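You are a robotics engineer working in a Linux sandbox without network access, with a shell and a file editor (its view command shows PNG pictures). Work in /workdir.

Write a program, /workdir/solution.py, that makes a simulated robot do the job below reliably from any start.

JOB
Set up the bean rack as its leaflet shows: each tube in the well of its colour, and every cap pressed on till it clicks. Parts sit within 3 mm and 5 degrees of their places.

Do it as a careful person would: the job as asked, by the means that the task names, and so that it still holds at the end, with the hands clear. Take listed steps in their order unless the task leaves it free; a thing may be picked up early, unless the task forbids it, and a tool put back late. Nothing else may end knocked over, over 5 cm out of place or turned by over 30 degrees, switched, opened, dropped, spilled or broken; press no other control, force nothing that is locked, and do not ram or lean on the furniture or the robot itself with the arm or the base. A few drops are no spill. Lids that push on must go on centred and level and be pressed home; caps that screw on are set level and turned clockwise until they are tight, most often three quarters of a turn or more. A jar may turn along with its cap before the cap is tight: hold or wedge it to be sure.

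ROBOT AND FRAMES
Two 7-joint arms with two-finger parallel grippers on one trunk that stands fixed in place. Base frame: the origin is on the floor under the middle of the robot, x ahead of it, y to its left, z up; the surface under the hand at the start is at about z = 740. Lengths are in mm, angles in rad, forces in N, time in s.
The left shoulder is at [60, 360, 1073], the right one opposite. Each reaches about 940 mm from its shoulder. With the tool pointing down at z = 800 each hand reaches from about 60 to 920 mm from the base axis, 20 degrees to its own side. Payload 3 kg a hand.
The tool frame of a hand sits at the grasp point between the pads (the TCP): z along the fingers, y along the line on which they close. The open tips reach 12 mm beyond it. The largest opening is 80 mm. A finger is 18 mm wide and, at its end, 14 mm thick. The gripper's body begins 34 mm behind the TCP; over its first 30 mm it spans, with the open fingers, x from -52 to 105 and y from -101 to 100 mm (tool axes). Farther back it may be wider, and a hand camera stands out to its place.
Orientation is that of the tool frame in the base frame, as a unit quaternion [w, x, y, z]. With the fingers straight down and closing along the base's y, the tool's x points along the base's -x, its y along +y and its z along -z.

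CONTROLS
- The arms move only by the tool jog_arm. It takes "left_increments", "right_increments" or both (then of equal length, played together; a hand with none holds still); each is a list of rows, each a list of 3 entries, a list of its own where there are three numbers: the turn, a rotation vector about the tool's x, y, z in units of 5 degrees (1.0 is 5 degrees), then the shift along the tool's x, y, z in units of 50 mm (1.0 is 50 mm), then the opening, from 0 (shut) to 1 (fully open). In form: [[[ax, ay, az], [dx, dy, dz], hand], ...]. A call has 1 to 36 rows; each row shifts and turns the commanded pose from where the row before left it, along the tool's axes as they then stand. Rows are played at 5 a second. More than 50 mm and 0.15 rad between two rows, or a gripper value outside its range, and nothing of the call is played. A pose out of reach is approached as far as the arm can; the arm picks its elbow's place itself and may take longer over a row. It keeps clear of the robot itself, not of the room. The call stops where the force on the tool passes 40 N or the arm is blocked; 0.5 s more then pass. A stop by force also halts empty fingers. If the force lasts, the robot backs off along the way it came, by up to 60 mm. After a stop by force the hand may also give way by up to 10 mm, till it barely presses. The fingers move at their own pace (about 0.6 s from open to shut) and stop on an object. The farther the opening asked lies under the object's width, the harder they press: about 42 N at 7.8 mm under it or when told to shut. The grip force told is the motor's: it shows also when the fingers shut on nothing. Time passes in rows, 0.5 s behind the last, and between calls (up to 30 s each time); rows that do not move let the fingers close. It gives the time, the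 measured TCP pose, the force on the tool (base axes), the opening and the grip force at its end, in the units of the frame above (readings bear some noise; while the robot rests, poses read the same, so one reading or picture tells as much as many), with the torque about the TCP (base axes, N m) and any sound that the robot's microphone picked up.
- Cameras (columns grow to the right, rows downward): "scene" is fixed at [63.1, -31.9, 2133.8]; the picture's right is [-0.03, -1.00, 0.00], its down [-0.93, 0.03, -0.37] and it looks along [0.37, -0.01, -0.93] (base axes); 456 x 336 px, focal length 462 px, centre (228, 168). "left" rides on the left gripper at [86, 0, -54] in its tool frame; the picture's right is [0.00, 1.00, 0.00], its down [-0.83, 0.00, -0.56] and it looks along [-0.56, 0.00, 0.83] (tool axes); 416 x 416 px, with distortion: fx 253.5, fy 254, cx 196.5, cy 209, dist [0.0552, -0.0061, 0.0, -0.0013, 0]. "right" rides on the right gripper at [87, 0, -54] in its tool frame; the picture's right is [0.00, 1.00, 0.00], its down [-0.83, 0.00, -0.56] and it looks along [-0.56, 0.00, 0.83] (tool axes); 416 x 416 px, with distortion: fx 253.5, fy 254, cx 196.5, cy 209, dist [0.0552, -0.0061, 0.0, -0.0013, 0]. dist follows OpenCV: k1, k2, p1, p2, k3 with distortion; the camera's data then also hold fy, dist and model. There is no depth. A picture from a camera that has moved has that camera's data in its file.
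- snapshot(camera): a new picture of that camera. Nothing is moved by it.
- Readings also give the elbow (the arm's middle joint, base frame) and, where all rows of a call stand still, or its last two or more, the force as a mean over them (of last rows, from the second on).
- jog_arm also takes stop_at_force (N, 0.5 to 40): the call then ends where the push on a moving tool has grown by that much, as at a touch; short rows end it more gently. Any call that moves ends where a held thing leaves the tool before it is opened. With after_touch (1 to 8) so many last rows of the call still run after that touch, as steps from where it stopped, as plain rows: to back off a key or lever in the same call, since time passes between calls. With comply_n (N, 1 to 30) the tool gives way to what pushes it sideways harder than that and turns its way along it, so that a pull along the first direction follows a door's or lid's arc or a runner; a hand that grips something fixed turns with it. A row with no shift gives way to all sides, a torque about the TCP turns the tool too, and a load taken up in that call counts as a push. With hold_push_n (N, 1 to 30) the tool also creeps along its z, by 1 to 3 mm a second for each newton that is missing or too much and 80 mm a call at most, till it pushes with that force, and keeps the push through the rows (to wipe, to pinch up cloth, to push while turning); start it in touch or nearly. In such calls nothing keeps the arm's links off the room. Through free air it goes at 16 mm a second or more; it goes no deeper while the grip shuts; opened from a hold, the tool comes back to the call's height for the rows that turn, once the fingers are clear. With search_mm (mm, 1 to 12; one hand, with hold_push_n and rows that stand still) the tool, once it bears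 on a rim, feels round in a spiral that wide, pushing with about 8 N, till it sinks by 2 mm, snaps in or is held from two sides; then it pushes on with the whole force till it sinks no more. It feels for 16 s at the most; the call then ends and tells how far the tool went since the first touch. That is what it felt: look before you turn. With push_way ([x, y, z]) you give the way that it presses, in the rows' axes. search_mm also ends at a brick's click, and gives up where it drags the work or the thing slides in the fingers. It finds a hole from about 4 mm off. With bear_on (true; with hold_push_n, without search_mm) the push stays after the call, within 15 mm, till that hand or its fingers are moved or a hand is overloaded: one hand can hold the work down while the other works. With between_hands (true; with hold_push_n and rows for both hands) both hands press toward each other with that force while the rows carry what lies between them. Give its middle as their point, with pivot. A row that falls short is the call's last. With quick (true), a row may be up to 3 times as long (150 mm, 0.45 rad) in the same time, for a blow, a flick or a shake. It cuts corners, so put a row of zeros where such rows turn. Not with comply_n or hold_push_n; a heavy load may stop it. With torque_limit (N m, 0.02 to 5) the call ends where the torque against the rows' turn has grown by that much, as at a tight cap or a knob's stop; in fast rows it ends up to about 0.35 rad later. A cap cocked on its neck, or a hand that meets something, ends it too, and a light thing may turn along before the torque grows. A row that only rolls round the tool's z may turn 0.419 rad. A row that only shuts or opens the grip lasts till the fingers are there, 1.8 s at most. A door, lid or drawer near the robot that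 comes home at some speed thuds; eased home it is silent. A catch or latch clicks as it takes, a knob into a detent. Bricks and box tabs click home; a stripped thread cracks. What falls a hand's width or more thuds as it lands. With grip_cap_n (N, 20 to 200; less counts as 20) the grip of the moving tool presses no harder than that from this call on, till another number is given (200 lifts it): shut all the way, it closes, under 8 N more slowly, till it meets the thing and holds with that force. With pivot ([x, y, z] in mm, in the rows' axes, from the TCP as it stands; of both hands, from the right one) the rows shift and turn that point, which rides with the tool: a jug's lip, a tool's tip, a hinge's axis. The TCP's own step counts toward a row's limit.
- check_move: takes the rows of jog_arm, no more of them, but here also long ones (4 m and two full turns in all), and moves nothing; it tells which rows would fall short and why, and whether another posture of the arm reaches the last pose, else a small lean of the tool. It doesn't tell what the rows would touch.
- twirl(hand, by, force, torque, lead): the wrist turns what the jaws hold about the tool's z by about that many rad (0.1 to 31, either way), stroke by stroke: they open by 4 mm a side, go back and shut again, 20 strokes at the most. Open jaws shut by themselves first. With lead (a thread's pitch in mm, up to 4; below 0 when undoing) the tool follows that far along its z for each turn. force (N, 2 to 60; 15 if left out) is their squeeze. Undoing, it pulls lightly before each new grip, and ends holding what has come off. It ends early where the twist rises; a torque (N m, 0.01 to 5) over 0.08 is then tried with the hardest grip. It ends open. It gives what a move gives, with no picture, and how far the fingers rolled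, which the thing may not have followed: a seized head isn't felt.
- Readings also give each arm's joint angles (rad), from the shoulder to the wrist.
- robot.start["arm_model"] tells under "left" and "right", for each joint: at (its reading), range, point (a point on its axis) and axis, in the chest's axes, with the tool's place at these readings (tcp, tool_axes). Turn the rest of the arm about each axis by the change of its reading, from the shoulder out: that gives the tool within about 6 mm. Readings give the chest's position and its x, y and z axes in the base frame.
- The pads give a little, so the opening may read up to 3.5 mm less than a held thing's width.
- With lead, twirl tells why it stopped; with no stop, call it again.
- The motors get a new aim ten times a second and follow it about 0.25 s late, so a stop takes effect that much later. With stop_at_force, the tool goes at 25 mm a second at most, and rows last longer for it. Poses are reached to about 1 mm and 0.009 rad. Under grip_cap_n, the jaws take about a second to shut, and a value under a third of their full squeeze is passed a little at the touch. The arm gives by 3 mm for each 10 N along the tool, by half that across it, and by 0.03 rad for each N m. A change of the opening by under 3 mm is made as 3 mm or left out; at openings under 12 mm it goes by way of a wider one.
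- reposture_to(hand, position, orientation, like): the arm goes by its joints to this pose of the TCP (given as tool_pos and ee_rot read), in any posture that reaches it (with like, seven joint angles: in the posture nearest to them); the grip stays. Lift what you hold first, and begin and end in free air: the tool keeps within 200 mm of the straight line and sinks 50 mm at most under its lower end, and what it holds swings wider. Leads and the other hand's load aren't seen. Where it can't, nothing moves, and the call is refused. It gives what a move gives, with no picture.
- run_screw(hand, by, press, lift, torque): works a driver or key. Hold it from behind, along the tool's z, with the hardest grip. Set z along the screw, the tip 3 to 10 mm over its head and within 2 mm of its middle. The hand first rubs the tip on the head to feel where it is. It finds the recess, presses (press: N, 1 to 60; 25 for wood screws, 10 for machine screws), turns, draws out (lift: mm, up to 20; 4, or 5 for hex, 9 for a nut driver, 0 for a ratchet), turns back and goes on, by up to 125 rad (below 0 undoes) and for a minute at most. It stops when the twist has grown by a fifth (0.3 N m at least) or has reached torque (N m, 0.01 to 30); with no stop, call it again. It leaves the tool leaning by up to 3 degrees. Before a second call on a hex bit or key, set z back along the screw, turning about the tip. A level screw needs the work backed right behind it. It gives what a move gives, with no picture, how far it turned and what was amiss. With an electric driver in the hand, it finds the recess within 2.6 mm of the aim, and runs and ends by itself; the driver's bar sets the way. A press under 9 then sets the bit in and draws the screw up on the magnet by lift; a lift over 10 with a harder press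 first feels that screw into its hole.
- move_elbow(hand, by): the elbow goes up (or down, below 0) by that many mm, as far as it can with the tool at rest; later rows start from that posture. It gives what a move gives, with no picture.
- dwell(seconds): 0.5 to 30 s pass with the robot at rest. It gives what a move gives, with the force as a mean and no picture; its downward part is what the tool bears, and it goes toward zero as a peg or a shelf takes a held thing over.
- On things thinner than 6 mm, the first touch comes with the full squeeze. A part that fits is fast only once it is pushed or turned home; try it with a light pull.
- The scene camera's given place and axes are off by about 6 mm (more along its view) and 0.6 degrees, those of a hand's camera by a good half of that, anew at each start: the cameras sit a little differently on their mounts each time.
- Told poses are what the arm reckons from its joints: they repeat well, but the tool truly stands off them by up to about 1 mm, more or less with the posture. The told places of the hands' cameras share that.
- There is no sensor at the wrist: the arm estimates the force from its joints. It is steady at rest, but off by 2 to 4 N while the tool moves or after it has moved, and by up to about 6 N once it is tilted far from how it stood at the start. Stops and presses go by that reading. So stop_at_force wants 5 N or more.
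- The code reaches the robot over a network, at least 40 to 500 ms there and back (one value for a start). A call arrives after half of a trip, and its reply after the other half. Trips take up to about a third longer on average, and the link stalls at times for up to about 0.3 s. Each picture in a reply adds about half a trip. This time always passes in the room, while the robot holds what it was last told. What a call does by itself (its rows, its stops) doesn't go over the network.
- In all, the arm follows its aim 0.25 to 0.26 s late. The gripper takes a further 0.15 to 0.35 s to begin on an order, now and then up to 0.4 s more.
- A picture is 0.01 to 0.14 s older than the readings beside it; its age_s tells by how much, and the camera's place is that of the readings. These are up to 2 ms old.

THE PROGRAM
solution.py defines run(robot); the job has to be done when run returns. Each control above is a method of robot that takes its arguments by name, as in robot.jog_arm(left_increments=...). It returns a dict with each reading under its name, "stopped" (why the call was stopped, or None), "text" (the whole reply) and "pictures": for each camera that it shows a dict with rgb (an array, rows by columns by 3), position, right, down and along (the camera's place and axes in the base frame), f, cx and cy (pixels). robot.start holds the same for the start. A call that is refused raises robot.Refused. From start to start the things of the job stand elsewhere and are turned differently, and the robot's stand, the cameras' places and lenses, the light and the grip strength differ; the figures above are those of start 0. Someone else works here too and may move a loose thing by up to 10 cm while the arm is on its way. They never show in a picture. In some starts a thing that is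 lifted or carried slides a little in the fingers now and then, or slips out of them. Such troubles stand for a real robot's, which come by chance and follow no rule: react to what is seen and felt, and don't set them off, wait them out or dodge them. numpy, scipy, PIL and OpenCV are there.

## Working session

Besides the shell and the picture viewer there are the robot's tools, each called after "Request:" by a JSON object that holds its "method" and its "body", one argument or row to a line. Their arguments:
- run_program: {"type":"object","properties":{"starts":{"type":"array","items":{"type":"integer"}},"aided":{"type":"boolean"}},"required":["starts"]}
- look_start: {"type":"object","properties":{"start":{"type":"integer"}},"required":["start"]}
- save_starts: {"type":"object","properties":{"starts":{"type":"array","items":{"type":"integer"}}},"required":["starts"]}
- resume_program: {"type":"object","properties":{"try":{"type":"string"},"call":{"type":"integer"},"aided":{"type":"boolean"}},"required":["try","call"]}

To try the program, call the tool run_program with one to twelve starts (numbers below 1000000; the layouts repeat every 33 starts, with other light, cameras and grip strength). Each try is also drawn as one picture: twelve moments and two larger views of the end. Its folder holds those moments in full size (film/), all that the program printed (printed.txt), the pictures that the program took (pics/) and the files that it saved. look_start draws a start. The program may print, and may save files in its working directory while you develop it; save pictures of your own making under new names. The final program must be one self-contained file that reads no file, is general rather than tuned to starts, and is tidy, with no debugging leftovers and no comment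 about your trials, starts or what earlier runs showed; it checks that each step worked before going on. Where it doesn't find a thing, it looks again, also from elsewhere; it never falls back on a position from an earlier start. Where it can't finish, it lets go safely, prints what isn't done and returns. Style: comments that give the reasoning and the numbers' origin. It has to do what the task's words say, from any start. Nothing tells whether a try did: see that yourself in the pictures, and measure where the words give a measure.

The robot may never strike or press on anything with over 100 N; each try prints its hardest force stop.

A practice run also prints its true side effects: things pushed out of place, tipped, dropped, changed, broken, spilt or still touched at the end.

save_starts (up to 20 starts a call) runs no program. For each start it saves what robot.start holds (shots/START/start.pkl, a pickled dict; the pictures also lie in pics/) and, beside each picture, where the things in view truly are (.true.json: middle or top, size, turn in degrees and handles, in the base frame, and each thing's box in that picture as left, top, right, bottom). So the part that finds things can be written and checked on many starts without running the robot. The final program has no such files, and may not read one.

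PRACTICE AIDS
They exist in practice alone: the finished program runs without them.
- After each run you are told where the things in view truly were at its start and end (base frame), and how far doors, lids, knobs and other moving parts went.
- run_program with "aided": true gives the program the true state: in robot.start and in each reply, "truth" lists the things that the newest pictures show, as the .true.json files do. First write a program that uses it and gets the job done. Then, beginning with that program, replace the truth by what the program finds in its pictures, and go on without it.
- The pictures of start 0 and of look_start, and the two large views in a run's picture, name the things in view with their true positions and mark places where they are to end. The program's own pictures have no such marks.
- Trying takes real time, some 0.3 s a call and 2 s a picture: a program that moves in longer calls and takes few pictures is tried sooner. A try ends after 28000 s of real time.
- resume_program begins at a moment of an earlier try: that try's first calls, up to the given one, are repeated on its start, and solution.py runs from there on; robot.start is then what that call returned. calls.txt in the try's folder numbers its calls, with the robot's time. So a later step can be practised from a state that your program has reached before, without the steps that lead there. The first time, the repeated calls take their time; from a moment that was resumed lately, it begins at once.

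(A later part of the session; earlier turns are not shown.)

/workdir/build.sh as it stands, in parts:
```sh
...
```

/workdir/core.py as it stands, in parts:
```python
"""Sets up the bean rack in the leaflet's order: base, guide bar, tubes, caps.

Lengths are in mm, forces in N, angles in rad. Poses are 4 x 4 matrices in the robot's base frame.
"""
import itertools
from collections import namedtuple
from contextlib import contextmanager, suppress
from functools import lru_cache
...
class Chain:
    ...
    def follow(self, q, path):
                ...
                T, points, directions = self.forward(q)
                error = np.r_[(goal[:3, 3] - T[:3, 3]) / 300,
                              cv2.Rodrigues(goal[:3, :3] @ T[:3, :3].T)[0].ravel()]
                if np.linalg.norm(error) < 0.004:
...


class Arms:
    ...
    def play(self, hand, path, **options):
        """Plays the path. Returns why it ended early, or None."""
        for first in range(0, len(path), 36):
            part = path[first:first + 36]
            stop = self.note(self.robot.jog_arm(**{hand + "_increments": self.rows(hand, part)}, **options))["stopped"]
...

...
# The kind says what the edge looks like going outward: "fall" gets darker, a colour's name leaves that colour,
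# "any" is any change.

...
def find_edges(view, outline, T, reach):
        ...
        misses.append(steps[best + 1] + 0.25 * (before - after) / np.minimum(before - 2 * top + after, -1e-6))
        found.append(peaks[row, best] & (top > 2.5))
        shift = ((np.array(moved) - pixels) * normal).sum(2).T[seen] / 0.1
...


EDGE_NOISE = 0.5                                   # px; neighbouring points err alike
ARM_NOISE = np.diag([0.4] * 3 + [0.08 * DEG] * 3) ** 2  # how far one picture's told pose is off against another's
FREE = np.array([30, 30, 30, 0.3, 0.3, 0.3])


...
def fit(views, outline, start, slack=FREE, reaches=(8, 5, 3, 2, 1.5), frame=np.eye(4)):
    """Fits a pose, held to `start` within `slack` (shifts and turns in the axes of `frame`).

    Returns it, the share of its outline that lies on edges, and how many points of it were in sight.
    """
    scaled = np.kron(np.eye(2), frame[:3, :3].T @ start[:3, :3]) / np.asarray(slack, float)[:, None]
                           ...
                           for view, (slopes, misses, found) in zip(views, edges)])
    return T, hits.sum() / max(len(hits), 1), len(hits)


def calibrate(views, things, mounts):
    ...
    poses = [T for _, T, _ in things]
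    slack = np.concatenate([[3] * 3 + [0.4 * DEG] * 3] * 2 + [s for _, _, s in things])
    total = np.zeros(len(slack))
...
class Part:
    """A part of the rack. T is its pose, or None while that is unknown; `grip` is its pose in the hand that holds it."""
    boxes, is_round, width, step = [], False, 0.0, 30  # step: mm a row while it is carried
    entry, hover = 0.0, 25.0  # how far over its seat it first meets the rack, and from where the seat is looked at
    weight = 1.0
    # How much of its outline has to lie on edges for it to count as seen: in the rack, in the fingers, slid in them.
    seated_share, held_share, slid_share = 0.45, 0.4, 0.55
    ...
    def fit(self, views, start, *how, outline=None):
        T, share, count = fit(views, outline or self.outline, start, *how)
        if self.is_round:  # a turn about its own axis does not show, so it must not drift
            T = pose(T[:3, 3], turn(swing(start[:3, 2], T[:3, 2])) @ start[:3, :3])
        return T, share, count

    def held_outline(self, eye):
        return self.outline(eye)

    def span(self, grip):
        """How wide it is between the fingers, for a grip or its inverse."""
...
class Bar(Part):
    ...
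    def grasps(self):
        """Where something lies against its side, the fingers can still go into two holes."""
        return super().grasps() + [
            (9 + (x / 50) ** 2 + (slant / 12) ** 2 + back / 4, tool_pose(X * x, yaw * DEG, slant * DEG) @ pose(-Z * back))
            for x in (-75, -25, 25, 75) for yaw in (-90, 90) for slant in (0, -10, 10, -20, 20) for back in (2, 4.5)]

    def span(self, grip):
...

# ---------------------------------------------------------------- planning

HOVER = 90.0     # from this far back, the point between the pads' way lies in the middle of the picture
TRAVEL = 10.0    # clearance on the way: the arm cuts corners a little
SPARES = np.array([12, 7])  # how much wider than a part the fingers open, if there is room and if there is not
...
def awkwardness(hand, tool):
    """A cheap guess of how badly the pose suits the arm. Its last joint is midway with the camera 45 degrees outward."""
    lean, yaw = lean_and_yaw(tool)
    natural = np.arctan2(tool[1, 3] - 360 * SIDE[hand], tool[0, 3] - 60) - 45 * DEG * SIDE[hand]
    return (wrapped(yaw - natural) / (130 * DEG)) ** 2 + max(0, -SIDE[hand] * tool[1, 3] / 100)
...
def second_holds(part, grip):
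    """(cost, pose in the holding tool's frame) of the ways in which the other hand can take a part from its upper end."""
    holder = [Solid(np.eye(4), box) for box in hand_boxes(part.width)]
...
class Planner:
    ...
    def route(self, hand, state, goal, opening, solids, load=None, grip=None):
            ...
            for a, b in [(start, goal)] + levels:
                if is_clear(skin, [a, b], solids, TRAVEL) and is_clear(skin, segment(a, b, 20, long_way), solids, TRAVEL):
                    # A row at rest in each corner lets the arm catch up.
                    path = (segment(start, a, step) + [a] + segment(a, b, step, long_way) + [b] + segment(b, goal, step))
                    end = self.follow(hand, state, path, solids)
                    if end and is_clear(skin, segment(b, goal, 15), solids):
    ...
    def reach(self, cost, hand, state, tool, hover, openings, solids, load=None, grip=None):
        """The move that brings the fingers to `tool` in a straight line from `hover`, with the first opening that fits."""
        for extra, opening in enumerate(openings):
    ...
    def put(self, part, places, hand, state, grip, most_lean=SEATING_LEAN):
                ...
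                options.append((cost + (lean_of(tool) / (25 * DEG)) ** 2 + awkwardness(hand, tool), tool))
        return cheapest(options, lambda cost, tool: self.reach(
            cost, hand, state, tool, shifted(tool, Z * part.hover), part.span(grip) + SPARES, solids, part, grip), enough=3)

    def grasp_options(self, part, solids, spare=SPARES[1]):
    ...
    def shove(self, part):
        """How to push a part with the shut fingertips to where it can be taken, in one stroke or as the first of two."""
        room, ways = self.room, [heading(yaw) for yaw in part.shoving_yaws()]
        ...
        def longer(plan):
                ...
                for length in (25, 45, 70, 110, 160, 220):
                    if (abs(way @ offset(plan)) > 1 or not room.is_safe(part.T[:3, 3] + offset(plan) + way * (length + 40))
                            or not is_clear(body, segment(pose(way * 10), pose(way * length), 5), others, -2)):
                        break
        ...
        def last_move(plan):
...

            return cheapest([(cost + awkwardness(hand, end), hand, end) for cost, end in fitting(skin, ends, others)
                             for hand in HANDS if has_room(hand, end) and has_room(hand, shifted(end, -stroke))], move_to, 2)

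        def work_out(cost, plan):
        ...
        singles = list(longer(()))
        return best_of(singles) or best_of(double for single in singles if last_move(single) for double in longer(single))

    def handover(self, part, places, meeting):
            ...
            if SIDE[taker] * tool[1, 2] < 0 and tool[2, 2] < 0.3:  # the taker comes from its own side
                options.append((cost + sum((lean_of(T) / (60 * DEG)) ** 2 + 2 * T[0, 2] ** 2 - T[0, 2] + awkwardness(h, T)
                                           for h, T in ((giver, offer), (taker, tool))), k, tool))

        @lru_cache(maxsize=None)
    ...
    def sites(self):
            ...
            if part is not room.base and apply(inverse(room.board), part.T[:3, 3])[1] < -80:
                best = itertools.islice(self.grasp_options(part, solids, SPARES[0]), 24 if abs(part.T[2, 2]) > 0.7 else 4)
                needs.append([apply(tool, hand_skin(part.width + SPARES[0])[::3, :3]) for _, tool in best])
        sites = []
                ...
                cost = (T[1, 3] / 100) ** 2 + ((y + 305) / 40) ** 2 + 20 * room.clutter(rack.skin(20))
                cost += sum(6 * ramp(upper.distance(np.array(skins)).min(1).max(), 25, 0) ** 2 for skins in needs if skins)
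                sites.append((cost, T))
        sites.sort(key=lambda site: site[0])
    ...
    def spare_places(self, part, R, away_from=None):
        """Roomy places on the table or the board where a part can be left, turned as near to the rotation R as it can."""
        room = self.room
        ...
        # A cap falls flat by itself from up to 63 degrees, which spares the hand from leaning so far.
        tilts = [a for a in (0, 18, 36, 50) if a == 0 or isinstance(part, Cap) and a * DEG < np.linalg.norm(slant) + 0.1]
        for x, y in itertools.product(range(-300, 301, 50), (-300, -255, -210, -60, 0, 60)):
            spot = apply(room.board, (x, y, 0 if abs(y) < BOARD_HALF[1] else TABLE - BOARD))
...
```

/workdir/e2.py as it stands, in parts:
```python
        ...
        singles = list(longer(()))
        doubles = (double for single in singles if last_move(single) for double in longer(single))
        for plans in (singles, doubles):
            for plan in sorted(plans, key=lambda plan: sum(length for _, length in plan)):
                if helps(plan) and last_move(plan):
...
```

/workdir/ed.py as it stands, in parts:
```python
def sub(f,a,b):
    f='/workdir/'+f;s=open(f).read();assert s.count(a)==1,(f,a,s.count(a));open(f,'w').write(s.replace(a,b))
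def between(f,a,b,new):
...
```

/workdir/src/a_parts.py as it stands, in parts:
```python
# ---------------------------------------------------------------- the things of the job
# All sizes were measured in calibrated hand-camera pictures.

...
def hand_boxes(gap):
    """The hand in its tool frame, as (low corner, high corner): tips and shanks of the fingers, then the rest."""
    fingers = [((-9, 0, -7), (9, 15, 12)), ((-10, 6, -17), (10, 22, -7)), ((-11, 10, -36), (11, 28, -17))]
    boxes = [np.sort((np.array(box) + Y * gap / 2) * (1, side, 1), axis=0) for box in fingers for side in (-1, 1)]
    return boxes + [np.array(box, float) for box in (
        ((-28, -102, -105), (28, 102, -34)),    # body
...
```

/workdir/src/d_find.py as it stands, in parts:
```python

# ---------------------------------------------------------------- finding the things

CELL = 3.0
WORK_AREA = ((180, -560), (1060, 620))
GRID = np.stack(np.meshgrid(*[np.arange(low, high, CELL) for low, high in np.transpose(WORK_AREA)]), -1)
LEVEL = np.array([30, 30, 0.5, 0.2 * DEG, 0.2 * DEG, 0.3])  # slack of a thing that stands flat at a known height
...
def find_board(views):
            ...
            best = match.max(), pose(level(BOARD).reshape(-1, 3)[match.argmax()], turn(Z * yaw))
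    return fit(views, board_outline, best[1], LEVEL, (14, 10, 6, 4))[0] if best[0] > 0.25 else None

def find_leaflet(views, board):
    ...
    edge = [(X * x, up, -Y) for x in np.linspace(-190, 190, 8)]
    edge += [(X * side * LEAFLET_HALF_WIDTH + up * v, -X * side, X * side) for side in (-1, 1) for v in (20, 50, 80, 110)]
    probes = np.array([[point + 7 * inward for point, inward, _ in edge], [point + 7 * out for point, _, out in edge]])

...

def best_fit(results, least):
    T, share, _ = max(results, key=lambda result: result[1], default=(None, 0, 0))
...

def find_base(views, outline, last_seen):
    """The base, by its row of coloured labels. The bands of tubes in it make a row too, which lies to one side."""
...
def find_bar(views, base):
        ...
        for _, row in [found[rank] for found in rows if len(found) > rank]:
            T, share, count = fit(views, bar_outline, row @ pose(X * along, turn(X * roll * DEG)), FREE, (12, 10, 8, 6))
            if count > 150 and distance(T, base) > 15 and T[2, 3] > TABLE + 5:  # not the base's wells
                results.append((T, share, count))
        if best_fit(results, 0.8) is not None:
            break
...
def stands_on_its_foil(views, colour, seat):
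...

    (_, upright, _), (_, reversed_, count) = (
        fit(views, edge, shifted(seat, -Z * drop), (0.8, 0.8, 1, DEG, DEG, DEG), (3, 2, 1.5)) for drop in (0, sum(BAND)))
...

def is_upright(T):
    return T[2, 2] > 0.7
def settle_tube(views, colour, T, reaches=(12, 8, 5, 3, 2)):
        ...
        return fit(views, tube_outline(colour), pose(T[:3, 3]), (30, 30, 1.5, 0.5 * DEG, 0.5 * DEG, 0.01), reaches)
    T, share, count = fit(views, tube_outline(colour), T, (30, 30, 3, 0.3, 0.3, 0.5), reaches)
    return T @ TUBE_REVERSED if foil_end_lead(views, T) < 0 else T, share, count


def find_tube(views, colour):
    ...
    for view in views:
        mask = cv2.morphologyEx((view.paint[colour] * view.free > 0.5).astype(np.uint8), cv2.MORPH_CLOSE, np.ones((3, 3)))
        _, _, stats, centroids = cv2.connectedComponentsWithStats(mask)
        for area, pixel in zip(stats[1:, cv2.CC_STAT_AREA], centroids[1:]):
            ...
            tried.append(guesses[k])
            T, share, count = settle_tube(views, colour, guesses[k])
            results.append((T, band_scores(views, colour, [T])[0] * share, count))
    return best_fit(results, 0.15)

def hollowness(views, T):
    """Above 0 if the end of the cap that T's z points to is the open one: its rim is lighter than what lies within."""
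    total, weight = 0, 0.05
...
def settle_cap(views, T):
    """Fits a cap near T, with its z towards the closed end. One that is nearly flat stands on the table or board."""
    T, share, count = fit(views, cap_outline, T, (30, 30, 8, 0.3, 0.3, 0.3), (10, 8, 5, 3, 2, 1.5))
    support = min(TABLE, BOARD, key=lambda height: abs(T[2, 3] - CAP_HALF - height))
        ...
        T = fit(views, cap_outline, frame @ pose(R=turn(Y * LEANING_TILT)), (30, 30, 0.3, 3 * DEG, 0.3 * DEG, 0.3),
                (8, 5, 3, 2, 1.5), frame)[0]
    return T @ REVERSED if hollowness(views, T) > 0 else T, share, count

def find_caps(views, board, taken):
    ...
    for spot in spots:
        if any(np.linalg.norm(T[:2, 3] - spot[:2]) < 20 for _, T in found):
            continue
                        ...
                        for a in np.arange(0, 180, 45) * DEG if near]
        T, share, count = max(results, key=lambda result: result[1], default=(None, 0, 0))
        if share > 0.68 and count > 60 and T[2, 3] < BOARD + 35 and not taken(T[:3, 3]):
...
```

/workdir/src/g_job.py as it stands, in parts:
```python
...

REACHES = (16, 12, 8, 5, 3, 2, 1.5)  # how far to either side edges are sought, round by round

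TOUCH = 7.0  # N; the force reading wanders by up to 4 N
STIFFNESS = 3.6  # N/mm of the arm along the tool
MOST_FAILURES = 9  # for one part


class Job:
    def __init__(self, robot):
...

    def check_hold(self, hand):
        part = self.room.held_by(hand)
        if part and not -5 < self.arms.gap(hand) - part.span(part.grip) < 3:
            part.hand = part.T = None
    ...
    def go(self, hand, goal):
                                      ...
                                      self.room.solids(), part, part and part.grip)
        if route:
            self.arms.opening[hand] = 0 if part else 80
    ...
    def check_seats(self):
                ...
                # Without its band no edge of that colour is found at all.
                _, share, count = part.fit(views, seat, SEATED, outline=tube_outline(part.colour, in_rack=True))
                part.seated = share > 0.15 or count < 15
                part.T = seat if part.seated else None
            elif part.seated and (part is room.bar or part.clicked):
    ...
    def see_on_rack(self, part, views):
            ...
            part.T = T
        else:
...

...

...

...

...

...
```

```bash
cd /workdir && cp -r src bak/src_ctx8a && cat > /tmp/e.py <<'E'
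import sys,re;sys.path.insert(0,'/workdir')
from ed import *
P='src/a_parts.py'
sub(A,'''"""Sets up the bean rack in the leaflet's order: base, guide bar, tubes, caps.

Lengths''','''"""Sets up the bean rack in the leaflet's order: base, guide bar, tubes, caps.

The hand cameras first survey the table. Each part is then looked at closely before it is taken, in the fingers, and
in the rack. Tubes that lie and caps that are upside down are turned by passing them from hand to hand. Whenever a
check fails, everything is found anew and the work goes on from what is really there.

Lengths''')
sub(P,"# All sizes were measured in calibrated hand-camera pictures.","# The table's height is given; all other sizes and the colours were measured in calibrated hand-camera pictures.")
sub(P,'''    """The hand in its tool frame, as (low corner, high corner): tips and shanks of the fingers, then the rest."""''',
'''    """The hand in its tool frame, as (low corner, high corner): tips and shanks of the fingers, then the rest.

    The outer sizes are the robot's given ones; how they divide into boxes was measured with the other hand's camera.
    """''')
sub(B,'''        for first in range(0, len(path), 36):
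''','''        for first in range(0, len(path), 36):  # the most rows that a call takes
''')
sub(B,'''                error = np.r_[(goal[:3, 3] - T[:3, 3]) / 300,
''','''                error = np.r_[(goal[:3, 3] - T[:3, 3]) / 300,  # 300 mm, about a link's length, weigh as 1 rad
''')

# ---- vision: a named result, and no function called like the parts
s=open('/workdir/'+C).read();s=re.sub(r'(?<![\w.])part\(','only(',s);open('/workdir/'+C,'w').write(s)
sub(C,'''def only(piece, keep, kind):
''','''def only(piece, keep, kind):
    """The piece with just the points to keep."""
''')
sub(C,'''# "any" is any change.''','''# "white" leaves a cap's white, "any" is any change.''')
sub(C,'''EDGE_NOISE = 0.5                                   # px; neighbouring points err alike
ARM_NOISE = np.diag([0.4] * 3 + [0.08 * DEG] * 3) ** 2  # how far one picture's told pose is off against another's
FREE = np.array([30, 30, 30, 0.3, 0.3, 0.3])
''','''EDGE_NOISE = 0.5  # px; more than a single edge errs by, as neighbouring points err alike
ARM_NOISE = np.diag([0.4] * 3 + [0.08 * DEG] * 3) ** 2  # how far one picture's told pose is off against another's
FREE = np.array([30, 30, 30, 0.3, 0.3, 0.3])  # a slack that hardly holds a fit

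Fit = namedtuple("Fit", "T share points")  # a pose, the share of its outline that lies on edges, the points in sight
''')
sub(C,'''    """Fits a pose, held to `start` within `slack` (shifts and turns in the axes of `frame`).

    Returns it, the share of its outline that lies on edges, and how many points of it were in sight.
    """''','''    """Fits a pose, held to `start` within `slack` (shifts and turns in the axes of `frame`).

    Round by round, edges are sought as many mm to either side as `reaches` says.
    """''')
sub(C,"    return T, hits.sum() / max(len(hits), 1), len(hits)\n","""    return Fit(T, hits.sum() / max(len(hits), 1), len(hits))


def best_match(fits):
    return max(fits, key=lambda result: result.share, default=Fit(None, 0, 0))


def best_pose(fits, least_share):
    best = best_match(fits)
    return best.T if best.share > least_share else None
""")
sub(C,'''    slack = np.concatenate([[3] * 3''','''    # A hand camera sits about 3 mm and 0.4 degrees off its told place.
    slack = np.concatenate([[3] * 3''')
sub(C,"found.append(peaks[row, best] & (top > 2.5))","found.append(peaks[row, best] & (top > 2.5))  # grey levels a pixel: more than the grain makes")
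between(D,"def best_fit(results, least):","def find_base","")
for f in (D,G):
    s=open('/workdir/'+f).read().replace('best_fit(','best_pose(');open('/workdir/'+f,'w').write(s)
sub(D,'''CELL = 3.0
WORK_AREA = ((180, -560), (1060, 620))
''','''# Each search projects the pictures onto a plan of the table, guesses poses there, and fits them to the edges.

CELL = 3.0  # about what a pixel covers at the far side of a survey picture
WORK_AREA = ((180, -560), (1060, 620))  # a little more than the hands reach
''')
sub(D,'''finding the things

# Each''','''finding the things
# Each''')
sub(D,"return fit(views, board_outline, best[1], LEVEL, (14, 10, 6, 4))[0] if","return fit(views, board_outline, best[1], LEVEL, (14, 10, 6, 4)).T if")
sub(D,'''    edge += [(X * side * LEAFLET_HALF_WIDTH + up * v, -X * side, X * side) for side in (-1, 1) for v in (20, 50, 80, 110)]
''','''    edge += [(X * side * LEAFLET_HALF_WIDTH + up * height, -X * side, X * side)
             for side in (-1, 1) for height in (20, 50, 80, 110)]
''')
sub(D,'''            T, share, count = fit(views, bar_outline, row @ pose(X * along, turn(X * roll * DEG)), FREE, (12, 10, 8, 6))
            if count > 150 and distance(T, base) > 15 and T[2, 3] > TABLE + 5:  # not the base's wells
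                results.append((T, share, count))
''','''            bar = fit(views, bar_outline, row @ pose(X * along, turn(X * roll * DEG)), FREE, (12, 10, 8, 6))
            if bar.points > 150 and distance(bar.T, base) > 15 and bar.T[2, 3] > TABLE + 5:  # not the base's wells
                results.append(bar)
''')
between(D,"    (_, upright, _), (_, reversed_, count) = (","def is_upright",'''    upright, reversed_ = (fit(views, edge, shifted(seat, -Z * drop), (0.8, 0.8, 1, DEG, DEG, DEG), (3, 2, 1.5))
                          for drop in (0, sum(BAND)))
    return reversed_.points > 5 and reversed_.share > upright.share + 0.45


''')
sub(D,'''    T, share, count = fit(views, tube_outline(colour), T, (30, 30, 3, 0.3, 0.3, 0.5), reaches)
    return T @ TUBE_REVERSED if foil_end_lead(views, T) < 0 else T, share, count
''','''    tube = fit(views, tube_outline(colour), T, (30, 30, 3, 0.3, 0.3, 0.5), reaches)
    return tube._replace(T=tube.T @ TUBE_REVERSED) if foil_end_lead(views, tube.T) < 0 else tube
''')
sub(D,'''        mask = cv2.morphologyEx((view.paint[colour] * view.free > 0.5).astype(np.uint8), cv2.MORPH_CLOSE, np.ones((3, 3)))
''','''        mask = (view.paint[colour] * view.free > 0.5).astype(np.uint8)
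        mask = cv2.morphologyEx(mask, cv2.MORPH_CLOSE, np.ones((3, 3)))
''')
sub(D,'''            T, share, count = settle_tube(views, colour, guesses[k])
            results.append((T, band_scores(views, colour, [T])[0] * share, count))
''','''            tube = settle_tube(views, colour, guesses[k])
            results.append(tube._replace(share=tube.share * band_scores(views, colour, [tube.T])[0]))
''')
sub(D,'''    """Above 0 if the end of the cap that T's z points to is the open one: its rim is lighter than what lies within."""''',
'''    """Above 0 if T's z points to the cap's open end, where the rim is lighter than what lies within."""''')
sub(D,"    T, share, count = fit(views, cap_outline, T, (30, 30, 8, 0.3, 0.3, 0.3)","    T, share, points = fit(views, cap_outline, T, (30, 30, 8, 0.3, 0.3, 0.3)")
sub(D,'''(8, 5, 3, 2, 1.5), frame)[0]
    return T @ REVERSED if hollowness(views, T) > 0 else T, share, count''','''(8, 5, 3, 2, 1.5), frame).T
    return Fit(T @ REVERSED if hollowness(views, T) > 0 else T, share, points)''')
between(D,"        T, share, count = max(results, key=lambda result: result[1], default=(None, 0, 0))",None,'''        cap = best_match(results)
        if cap.share > 0.68 and cap.points > 60 and cap.T[2, 3] < BOARD + 35 and not taken(cap.T[:3, 3]):
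            found.append(cap)
    poses = [cap.T for cap in sorted(found, key=lambda cap: -cap.share)]
    return [T for k, T in enumerate(poses) if all(distance(T, other) > 25 for other in poses[:k])]
''')
sub(D,"if any(np.linalg.norm(T[:2, 3] - spot[:2]) < 20 for _, T in found):","if any(np.linalg.norm(cap.T[:2, 3] - spot[:2]) < 20 for cap in found):")

# ---- room
sub(E,'''    """A part of the rack. T is its pose, or None while that is unknown; `grip` is its pose in the hand that holds it."""''',
'''    """A part of the rack. T is its pose, or None while that is unknown; `grip` is its pose in the holding hand."""''')
sub(E,"    weight = 1.0\n","    weight = 1.0  # N, as the arm feels it\n")
sub(E,'''        T, share, count = fit(views, outline or self.outline, start, *how)
''','''        T, share, points = fit(views, outline or self.outline, start, *how)
''')
sub(E,"        return T, share, count\n","        return Fit(T, share, points)\n")
sub(E,'''        return super().grasps() + [
            (9 + (x / 50) ** 2 + (slant / 12) ** 2 + back / 4, tool_pose(X * x, yaw * DEG, slant * DEG) @ pose(-Z * back))
            for x''','''        return super().grasps() + [
            (9 + (x / 50) ** 2 + (slant / 12) ** 2 + back / 4,
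             tool_pose(X * x, yaw * DEG, slant * DEG) @ pose(-Z * back))
            for x''')
sub(E,"    def held_outline(self, eye):\n        return self.outline(eye)\n","    def held_outline(self, eye):\n        \"\"\"Its outline in the fingers.\"\"\"\n        return self.outline(eye)\n")

# ---- planning
sub(F,'''planning

HOVER''','''planning
# Costs only rank choices. A unit is about what 25 degrees of lean, a tight opening or 12 s more of travel are worth.

HOVER''')
sub(F,'''    """A cheap guess of how badly the pose suits the arm. Its last joint is midway with the camera 45 degrees outward."""
    lean, yaw = lean_and_yaw(tool)
''','''    """A cheap guess of how badly the pose suits the arm, whose last joint is midway with the camera 45 degrees out."""
    _, yaw = lean_and_yaw(tool)
''')
sub(F,'''of the ways in which the other hand can take a part from its upper end."""''','''of the ways for the other hand to take a part by its upper end."""''')
sub(F,'''                if is_clear(skin, [a, b], solids, TRAVEL) and is_clear(skin, segment(a, b, 20, long_way), solids, TRAVEL):
                    # A row at rest in each corner lets the arm catch up.
                    path = (segment(start, a, step) + [a] + segment(a, b, step, long_way) + [b] + segment(b, goal, step))
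''','''                if (is_clear(skin, [a, b], solids, TRAVEL)
                        and is_clear(skin, segment(a, b, 20, long_way), solids, TRAVEL)):
                    # A row at rest in each corner lets the arm catch up.
                    path = segment(start, a, step) + [a] + segment(a, b, step, long_way) + [b] + segment(b, goal, step)
''')
sub(F,'''"""The move that brings the fingers to `tool` in a straight line from `hover`, with the first opening that fits."""''','''"""The move that brings the fingers straight from `hover` to `tool`, with the first opening that fits."""''')
sub(F,'''        return cheapest(options, lambda cost, tool: self.reach(
            cost, hand, state, tool, shifted(tool, Z * part.hover), part.span(grip) + SPARES, solids, part, grip), enough=3)
''','''
        def work_out(cost, tool):
            over = shifted(tool, Z * part.hover)
            return self.reach(cost, hand, state, tool, over, part.span(grip) + SPARES, solids, part, grip)

        return cheapest(options, work_out, enough=3)
''')
sub(F,'''"""How to push a part with the shut fingertips to where it can be taken, in one stroke or as the first of two."""''','''"""How to push a part with the shut fingers to where it can be taken: one stroke, or the first of two."""''')
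sub(F,'''                    if (abs(way @ offset(plan)) > 1 or not room.is_safe(part.T[:3, 3] + offset(plan) + way * (length + 40))
''','''                    farthest = part.T[:3, 3] + offset(plan) + way * (length + 40)  # it may roll on a little
                    if (abs(way @ offset(plan)) > 1 or not room.is_safe(farthest)
''')
sub(F,'''            return cheapest([(cost + awkwardness(hand, end), hand, end) for cost, end in fitting(skin, ends, others)
                             for hand in HANDS if has_room(hand, end) and has_room(hand, shifted(end, -stroke))], move_to, 2)
''','''            options = [(cost + awkwardness(hand, end), hand, end) for cost, end in fitting(skin, ends, others)
                       for hand in HANDS if has_room(hand, end) and has_room(hand, shifted(end, -stroke))]
            return cheapest(options, move_to, enough=2)
''')
sub(F,'''        return best_of(singles) or best_of(double for single in singles if last_move(single) for double in longer(single))
''','''        doubles = (double for single in singles if last_move(single) for double in longer(single))
        return best_of(singles) or best_of(doubles)
''')
sub(F,'''                options.append((cost + sum((lean_of(T) / (60 * DEG)) ** 2 + 2 * T[0, 2] ** 2 - T[0, 2] + awkwardness(h, T)
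                                           for h, T in ((giver, offer), (taker, tool))), k, tool))
''','''                for hand, T in ((giver, offer), (taker, tool)):  # each had best point down, or a little forward
                    cost += (lean_of(T) / (60 * DEG)) ** 2 + 2 * T[0, 2] ** 2 - T[0, 2] + awkwardness(hand, T)
                options.append((cost, k, tool))
''')
sub(F,'''                best = itertools.islice(self.grasp_options(part, solids, SPARES[0]), 24 if abs(part.T[2, 2]) > 0.7 else 4)
''','''                count = 24 if abs(part.T[2, 2]) > 0.7 else 4  # a part that stands can be taken from all round
                best = itertools.islice(self.grasp_options(part, solids, SPARES[0]), count)
''')
sub(F,'''                cost += sum(6 * ramp(upper.distance(np.array(skins)).min(1).max(), 25, 0) ** 2 for skins in needs if skins)
''','''                for skins in filter(None, needs):
                    cost += 6 * ramp(upper.distance(np.array(skins)).min(1).max(), 25, 0) ** 2
''')
sub(F,'''"""Roomy places on the table or the board where a part can be left, turned as near to the rotation R as it can."""''','''"""Roomy places on the table or the board to leave a part, turned as near to the rotation R as it can be."""''')
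sub(F,'''        tilts = [a for a in (0, 18, 36, 50) if a == 0 or isinstance(part, Cap) and a * DEG < np.linalg.norm(slant) + 0.1]
''','''        tilts = [0] + [a for a in (18, 36, 50) if isinstance(part, Cap) and a * DEG < np.linalg.norm(slant) + 0.1]
''')

# ---- job
between(G,"        part = self.room.held_by(hand)\n        route, _ =","        if route:",'''        part, state = self.room.held_by(hand), self.planner.state(hand)
        opening = self.arms.gap(hand) // 4 * 4 + 8 if part else 80
        route, _ = self.planner.route(hand, state, goal, opening, self.room.solids(), part, part and part.grip)
''')
sub(G,'''    def check_hold(self, hand):
''','''    def has_hold(self, hand, width):
        return -5 < self.arms.gap(hand) - width < 3  # the pads give by up to 3.5 mm

    def check_hold(self, hand):
''')
sub(G,"if part and not -5 < self.arms.gap(hand) - part.span(part.grip) < 3:","if part and not self.has_hold(hand, part.span(part.grip)):")
sub(G,"if -5 < arms.gap(hand) - part.span(inverse(tool) @ part.T) < 3:","if self.has_hold(hand, part.span(inverse(tool) @ part.T)):")
sub(G,'''                _, share, count = part.fit(views, seat, SEATED, outline=tube_outline(part.colour, in_rack=True))
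                part.seated = share > 0.15 or count < 15
''','''                band = part.fit(views, seat, SEATED, outline=tube_outline(part.colour, in_rack=True))
                part.seated = band.share > 0.15 or band.points < FEW_POINTS
''')
sub(G,"if result[2] > 15], part.seated_share)","if result.points > FEW_POINTS], part.seated_share)")
between(G,"        T, share, count = max((part.fit([view], part.T, RESTING","        part.T = T\n\n    def see_grip",'''        slack = RESTING if flat else LEANING
        T, share, points = best_match(part.fit([view], part.T, slack, REACHES[first:]) for first in (4, 2, 0))
        if share < 0.45 or points < FEW_POINTS:
            raise Trouble(f"the {part.name} is not where it was")
        if isinstance(part, Cap) and hollowness([view], T) > 0:
            T = part.fit([view], T @ REVERSED, slack, REACHES[4:]).T
''')
between(G,"            return (result[1] - 0.3) * result[2]","    def see_seat",'''            return (result.share - 0.3) * result.points

        tool = self.arms.pose(part.hand)
        best = unslid = part.fit([view], tool @ part.grip, GRIPPED, REACHES[4:], tool, outline=part.held_outline)
        for angle, along, across in itertools.product((0, -10, 10, -20, 20), (0, 6, 12, 18, -6), (0, -7, 7)):
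            start = tool @ pose((across, 0, along), turn(Y * angle * DEG)) @ part.grip
            slid = part.fit([view], start, SLID, REACHES[3:], tool, outline=part.held_outline)
            clearly_better = merit(slid) > max(merit(best), 1.12 * merit(unslid) + 3)
            if clearly_better and slid.share > part.slid_share and slid.points > 25:
                best = slid
            if best.share > 0.85 and best.points > 0.85 * unslid.points:
                break
        if best.share > part.held_share:
            part.grip = inverse(tool) @ best.T

''')
sub(G,'''        T, share, count = under.fit([view], under.T, slack, (5, 3, 2, 1.5), outline=outline)
        if count < 15:''','''        T, share, points = under.fit([view], under.T, slack, REACHES[3:], outline=outline)
        if points < FEW_POINTS:''')
sub(G,'''round by round

TOUCH = 7.0  # N; the force reading wanders by up to 4 N
STIFFNESS = 3.6  # N/mm of the arm along the tool
MOST_FAILURES = 9  # for one part
''','''round by round
FEW_POINTS = 15  # with fewer of its points in sight, a fit tells nothing

TOUCH = 7.0  # N; the force reading wanders by up to 4 N
STIFFNESS = 3.6  # N/mm; the arm gives by about 3 mm for each 10 N along the tool
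MOST_FAILURES = 9  # for one part
MOST_STEPS = 60  # five for each of the twelve parts
''')
sub(G,"        for _ in range(60):\n","        for _ in range(MOST_STEPS):\n")
sub(G,'''            if move_in_placeholder''' if 0 else '''            if self.move_in(hand, tool):
                arms.line(hand, shifted(tool, move.stroke + 3 * unit(move.stroke)), 5, stop_at_force=part.weight + TOUCH)
                part.T = shifted(part.T, arms.pose(hand)[:3, 3] - tool[:3, 3] - 3 * unit(move.stroke))
                arms.line(hand, shifted(arms.aim[hand], -2 * unit(move.stroke)))
''','''            if self.move_in(hand, tool):  # the fingers now stand about 3 mm short of the part
                arms.line(hand, shifted(tool, move.stroke + 3 * way), 5, stop_at_force=part.weight + TOUCH)
                part.T = shifted(part.T, arms.pose(hand)[:3, 3] - tool[:3, 3] - 3 * way)
                arms.line(hand, shifted(arms.aim[hand], -2 * way))
''')
sub(G,'''        if tool is not None:
            hand = move.hand
            if self.move_in''','''        if tool is not None:
            hand, way = move.hand, unit(move.stroke)
            if self.move_in''')
sub(G,"        hand, arms = part.hand, self.arms\n        self.park(OTHER[hand])\n        for _ in range(3):","        hand = part.hand\n        self.park(OTHER[hand])\n        for _ in range(3):")
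between(G,"            if part is room.bar:  # it hides the base, so step aside","            self.arms.clicked = False\n            if self.lower",'''            self.see_seat(part, self.look_past_bar(hand) if part is room.bar else view)
''')
sub(G,'''    def install(self, part):
''','''    def look_past_bar(self, hand):
        """A picture of the base from one side, as the bar in the fingers hides it."""
        over = self.arms.aim[hand]
        aside = 95 * over[:3, 1] * np.sign(over[0, 1])
        if not (self.go(hand, shifted(over, aside)) or self.go(hand, shifted(over, -aside))):
            raise Trouble("there is no view of the base")
        view = self.look(hand)
        self.go(hand, over)
        return view

    def install(self, part):
''')
between(G,"    def finish(self):","        undone = [",'''    def let_go(self, part):
        """Leaves a part on a free place or, failing that, lowers it gently onto whatever lies below."""
        with suppress(Exception):
            self.leave(part)
        if part.hand:
            here = self.arms.aim[part.hand]
            self.arms.line(part.hand, shifted(here, Z * (TABLE - here[2, 3])), 5, stop_at_force=TOUCH)
            self.release(part, part.span(part.grip) + SPARES[0])

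    def finish(self):
        for hand in HANDS:
            try:
                if part := self.room.held_by(hand):
                    self.let_go(part)
                self.park(hand)
            except (Trouble, self.robot.Refused) as trouble:
                print(f"The {hand} hand is not parked:", trouble)
''')
E
python3 /tmp/e.py && awk 'length>120{print FILENAME":"FNR": "length}' src/*.py; grep -n "result\[[0-9]\]\|best\[[0-9]\]\|count\b" src/g_job.py src/d_find.py | head -20; ./build.sh
```

```text
src/d_find.py:22:    """A plan of measure(view, pixels), averaged over the views; steep views count the most, and one alone less."""
src/d_find.py:31:def peaks(image, height, least, count):
src/d_find.py:33:    return level(height)[top][np.argsort(-image[top])[:count]]
src/d_find.py:43:def around(image, radius, count):
src/d_find.py:45:    steps = [np.round(heading(a)[:2] * radius / CELL).astype(int) for a in np.arange(count) * 2 * np.pi / count]
src/d_find.py:67:        if match.max() > best[0]:
src/d_find.py:69:    return fit(views, board_outline, best[1], LEVEL, (14, 10, 6, 4)).T if best[0] > 0.25 else None
```

```bash
cd /workdir && cat bak/src_ctx8a/*.py > /tmp/old_core.py && cat src/*.py > /tmp/new_core.py && cat > t35.py <<'E'
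import sys,glob,pickle,numpy as np,cv2
sys.path.insert(0,'/tmp');import old_core,new_core
from multiprocessing import Pool
class A_: pass
def go(M,d):
    L=pickle.load(open(d+'/log.pkl','rb'))['log'];out=[]
    def mk(l,m=None):
        p=dict(l['picture']);p['rgb']=cv2.imdecode(p['rgb'],1);return M.View(p,l['hand'],l['tool'],l['gap'],m or l['mounts'])
    j=M.Job.__new__(M.Job);j.room=M.Room();j.mounts={h:np.eye(4) for h in M.HANDS};j.calibrated=False;j.arms=A_()
    j.take_stock([mk(l,j.mounts) for l in L[:14]]);out+=[p.T for p in j.room.parts]+[j.room.board,j.room.leaflet]
    for i,l in enumerate(L):
        if l['tag'] not in('line_up','approach','release'): continue
        for p in j.room.parts: p.T,p.hand,p.grip,p.seated=l['parts'][p.name]
        j.arms.pose=lambda h:l['tool'];u=j.room.held_by(l['hand'])
        try:
            if u:
                j.see_grip(u,mk(l));out.append(u.grip)
                if u is not j.room.base: j.see_seat(u,mk(l));out.append(j.room.under(u).T)
            else:
                u=min([p for p in j.room.standing() if not p.seated],key=lambda p:M.distance(p.T,l['tool']@M.pose((0,0,90))))
                if l['tag']=='approach': j.look_again(u,mk(l))
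                elif u is not j.room.base: j.see_on_rack(u,[mk(l)])
                out.append(u.T)
        except M.Trouble as e: out.append(None)
    return out
def one(d):
    cv2.setNumThreads(1);a,b=go(old_core,d),go(new_core,d)
    return d[-3:],len(a),len(b),max(0 if x is None and y is None else 9e9 if x is None or y is None else np.abs(x-y).max() for x,y in zip(a,b))
print(Pool(2).map(one,sorted(glob.glob('runs/022_*'))[:6],1))
E
OMP_NUM_THREADS=1 python3 t35.py; OMP_NUM_THREADS=1 python3 sim.py 5,27,16,14 v | sort | cut -c1-330
```

```text
[('112', 61, 61, np.float64(0.0)), ('113', 66, 66, np.float64(0.0)), ('114', 61, 61, np.float64(0.0)), ('115', 65, 65, np.float64(0.0)), ('116', 65, 65, np.float64(0.0)), ('117', 61, 61, np.float64(0.0))]
14! 16s e448 bas:Ly-89l0 >y-89l0 gui:Ly-89l0 >y-89l0 red:Ly-60l0 >y-89l0 ROOM(yel) pur:Ly-60l0 LEAVE >y-60l0 @687,151 yel:Ly178l24 LEAVE >y-92l24 @690,1 yel:Ly-92l0 [y-90l45]Ry90l45 R >y91l0 gre:Ly178l0 [y-100l45]Ry97l52 >y91l0 R blu:Ly179l12 [y-90l45]Ry90l45 R >y91l12 pur:Ly-60l0 >y-104l0 cap:Ry60l0 >y106l0 cap:Ry166l30 >y106l6
16! 14s e406 bas:Ly-87l0 >y-90l0 gui:Ry90l0 >y90l0 red:Ly-60l0 >y-105l0 yel:Ry178l24 LEAVE >y88l24 @640,-100 yel:Ry88l0 [y90l45]Ly-90l45 R >y-90l0 gre:Ly-75l0 >y-105l0 blu:Ly-75l0 >y-90l0 pur:Ly-174l12 [y-90l45]Ry90l45 R >y120l12 cap:Ry180l24 >y135l12 cap:Ry104l20 >y90l18 cap:Ry60l0 >y105l0 cap:Ry45l0 >y105l0 cap:Ry60l0 >y105l0 
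27! 29s e453 ROOM(bas) SHOVEly-178l35[841.5   3.4 781.5] bas:Ly-88l6 >y-88l6 gui:Ly-88l0 >y-88l0 red:Ly1l0 [y-90l45]Ry90l45 >y92l0 R yel:Ly-30l0 >y-88l0 gre:Ly-60l0 >y-88l0 blu:Ly92l0 [y-100l30]Ry92l64 NOPARK[ 474.6   42.3 1000. ] >y92l0 pur:Ly-60l0 >y-88l0 cap:Ry75l0 [y30l90]Ly-104l84 >y-103l6 cap:Ry30l6 >y92l6 cap:Ry45l0 >y92l
5! 15s e419 bas:Ly-0l1 >y-88l6 gui:Ry92l0 >y92l0 red:Ly4l0 [y-100l15]Ry87l77 NOPARK[ 482.    21.9 1000. ] >y92l0 R yel:Ly-60l0 >y-103l0 gre:Ly-60l0 >y-103l0 blu:Ly-60l0 >y-103l0 pur:Ry60l0 >y92l0 cap:Ry45l0 [y30l90]Ly-104l84 R >y-88l6 cap:Ry45l0 >y107l0 cap:Ry75l0 >y107l0 cap:Ry45l0 >y92l0 cap:Ry60l0 [y30l90]Ly-104l84 R >y-103l6
```

```bash
cd /workdir && ./build.sh && wc -l solution.py && grep -n "open(\|pickle\|truth\|dbg" solution.py; cp solution.py bak/final_a.py
```

```text
2144 solution.py
```

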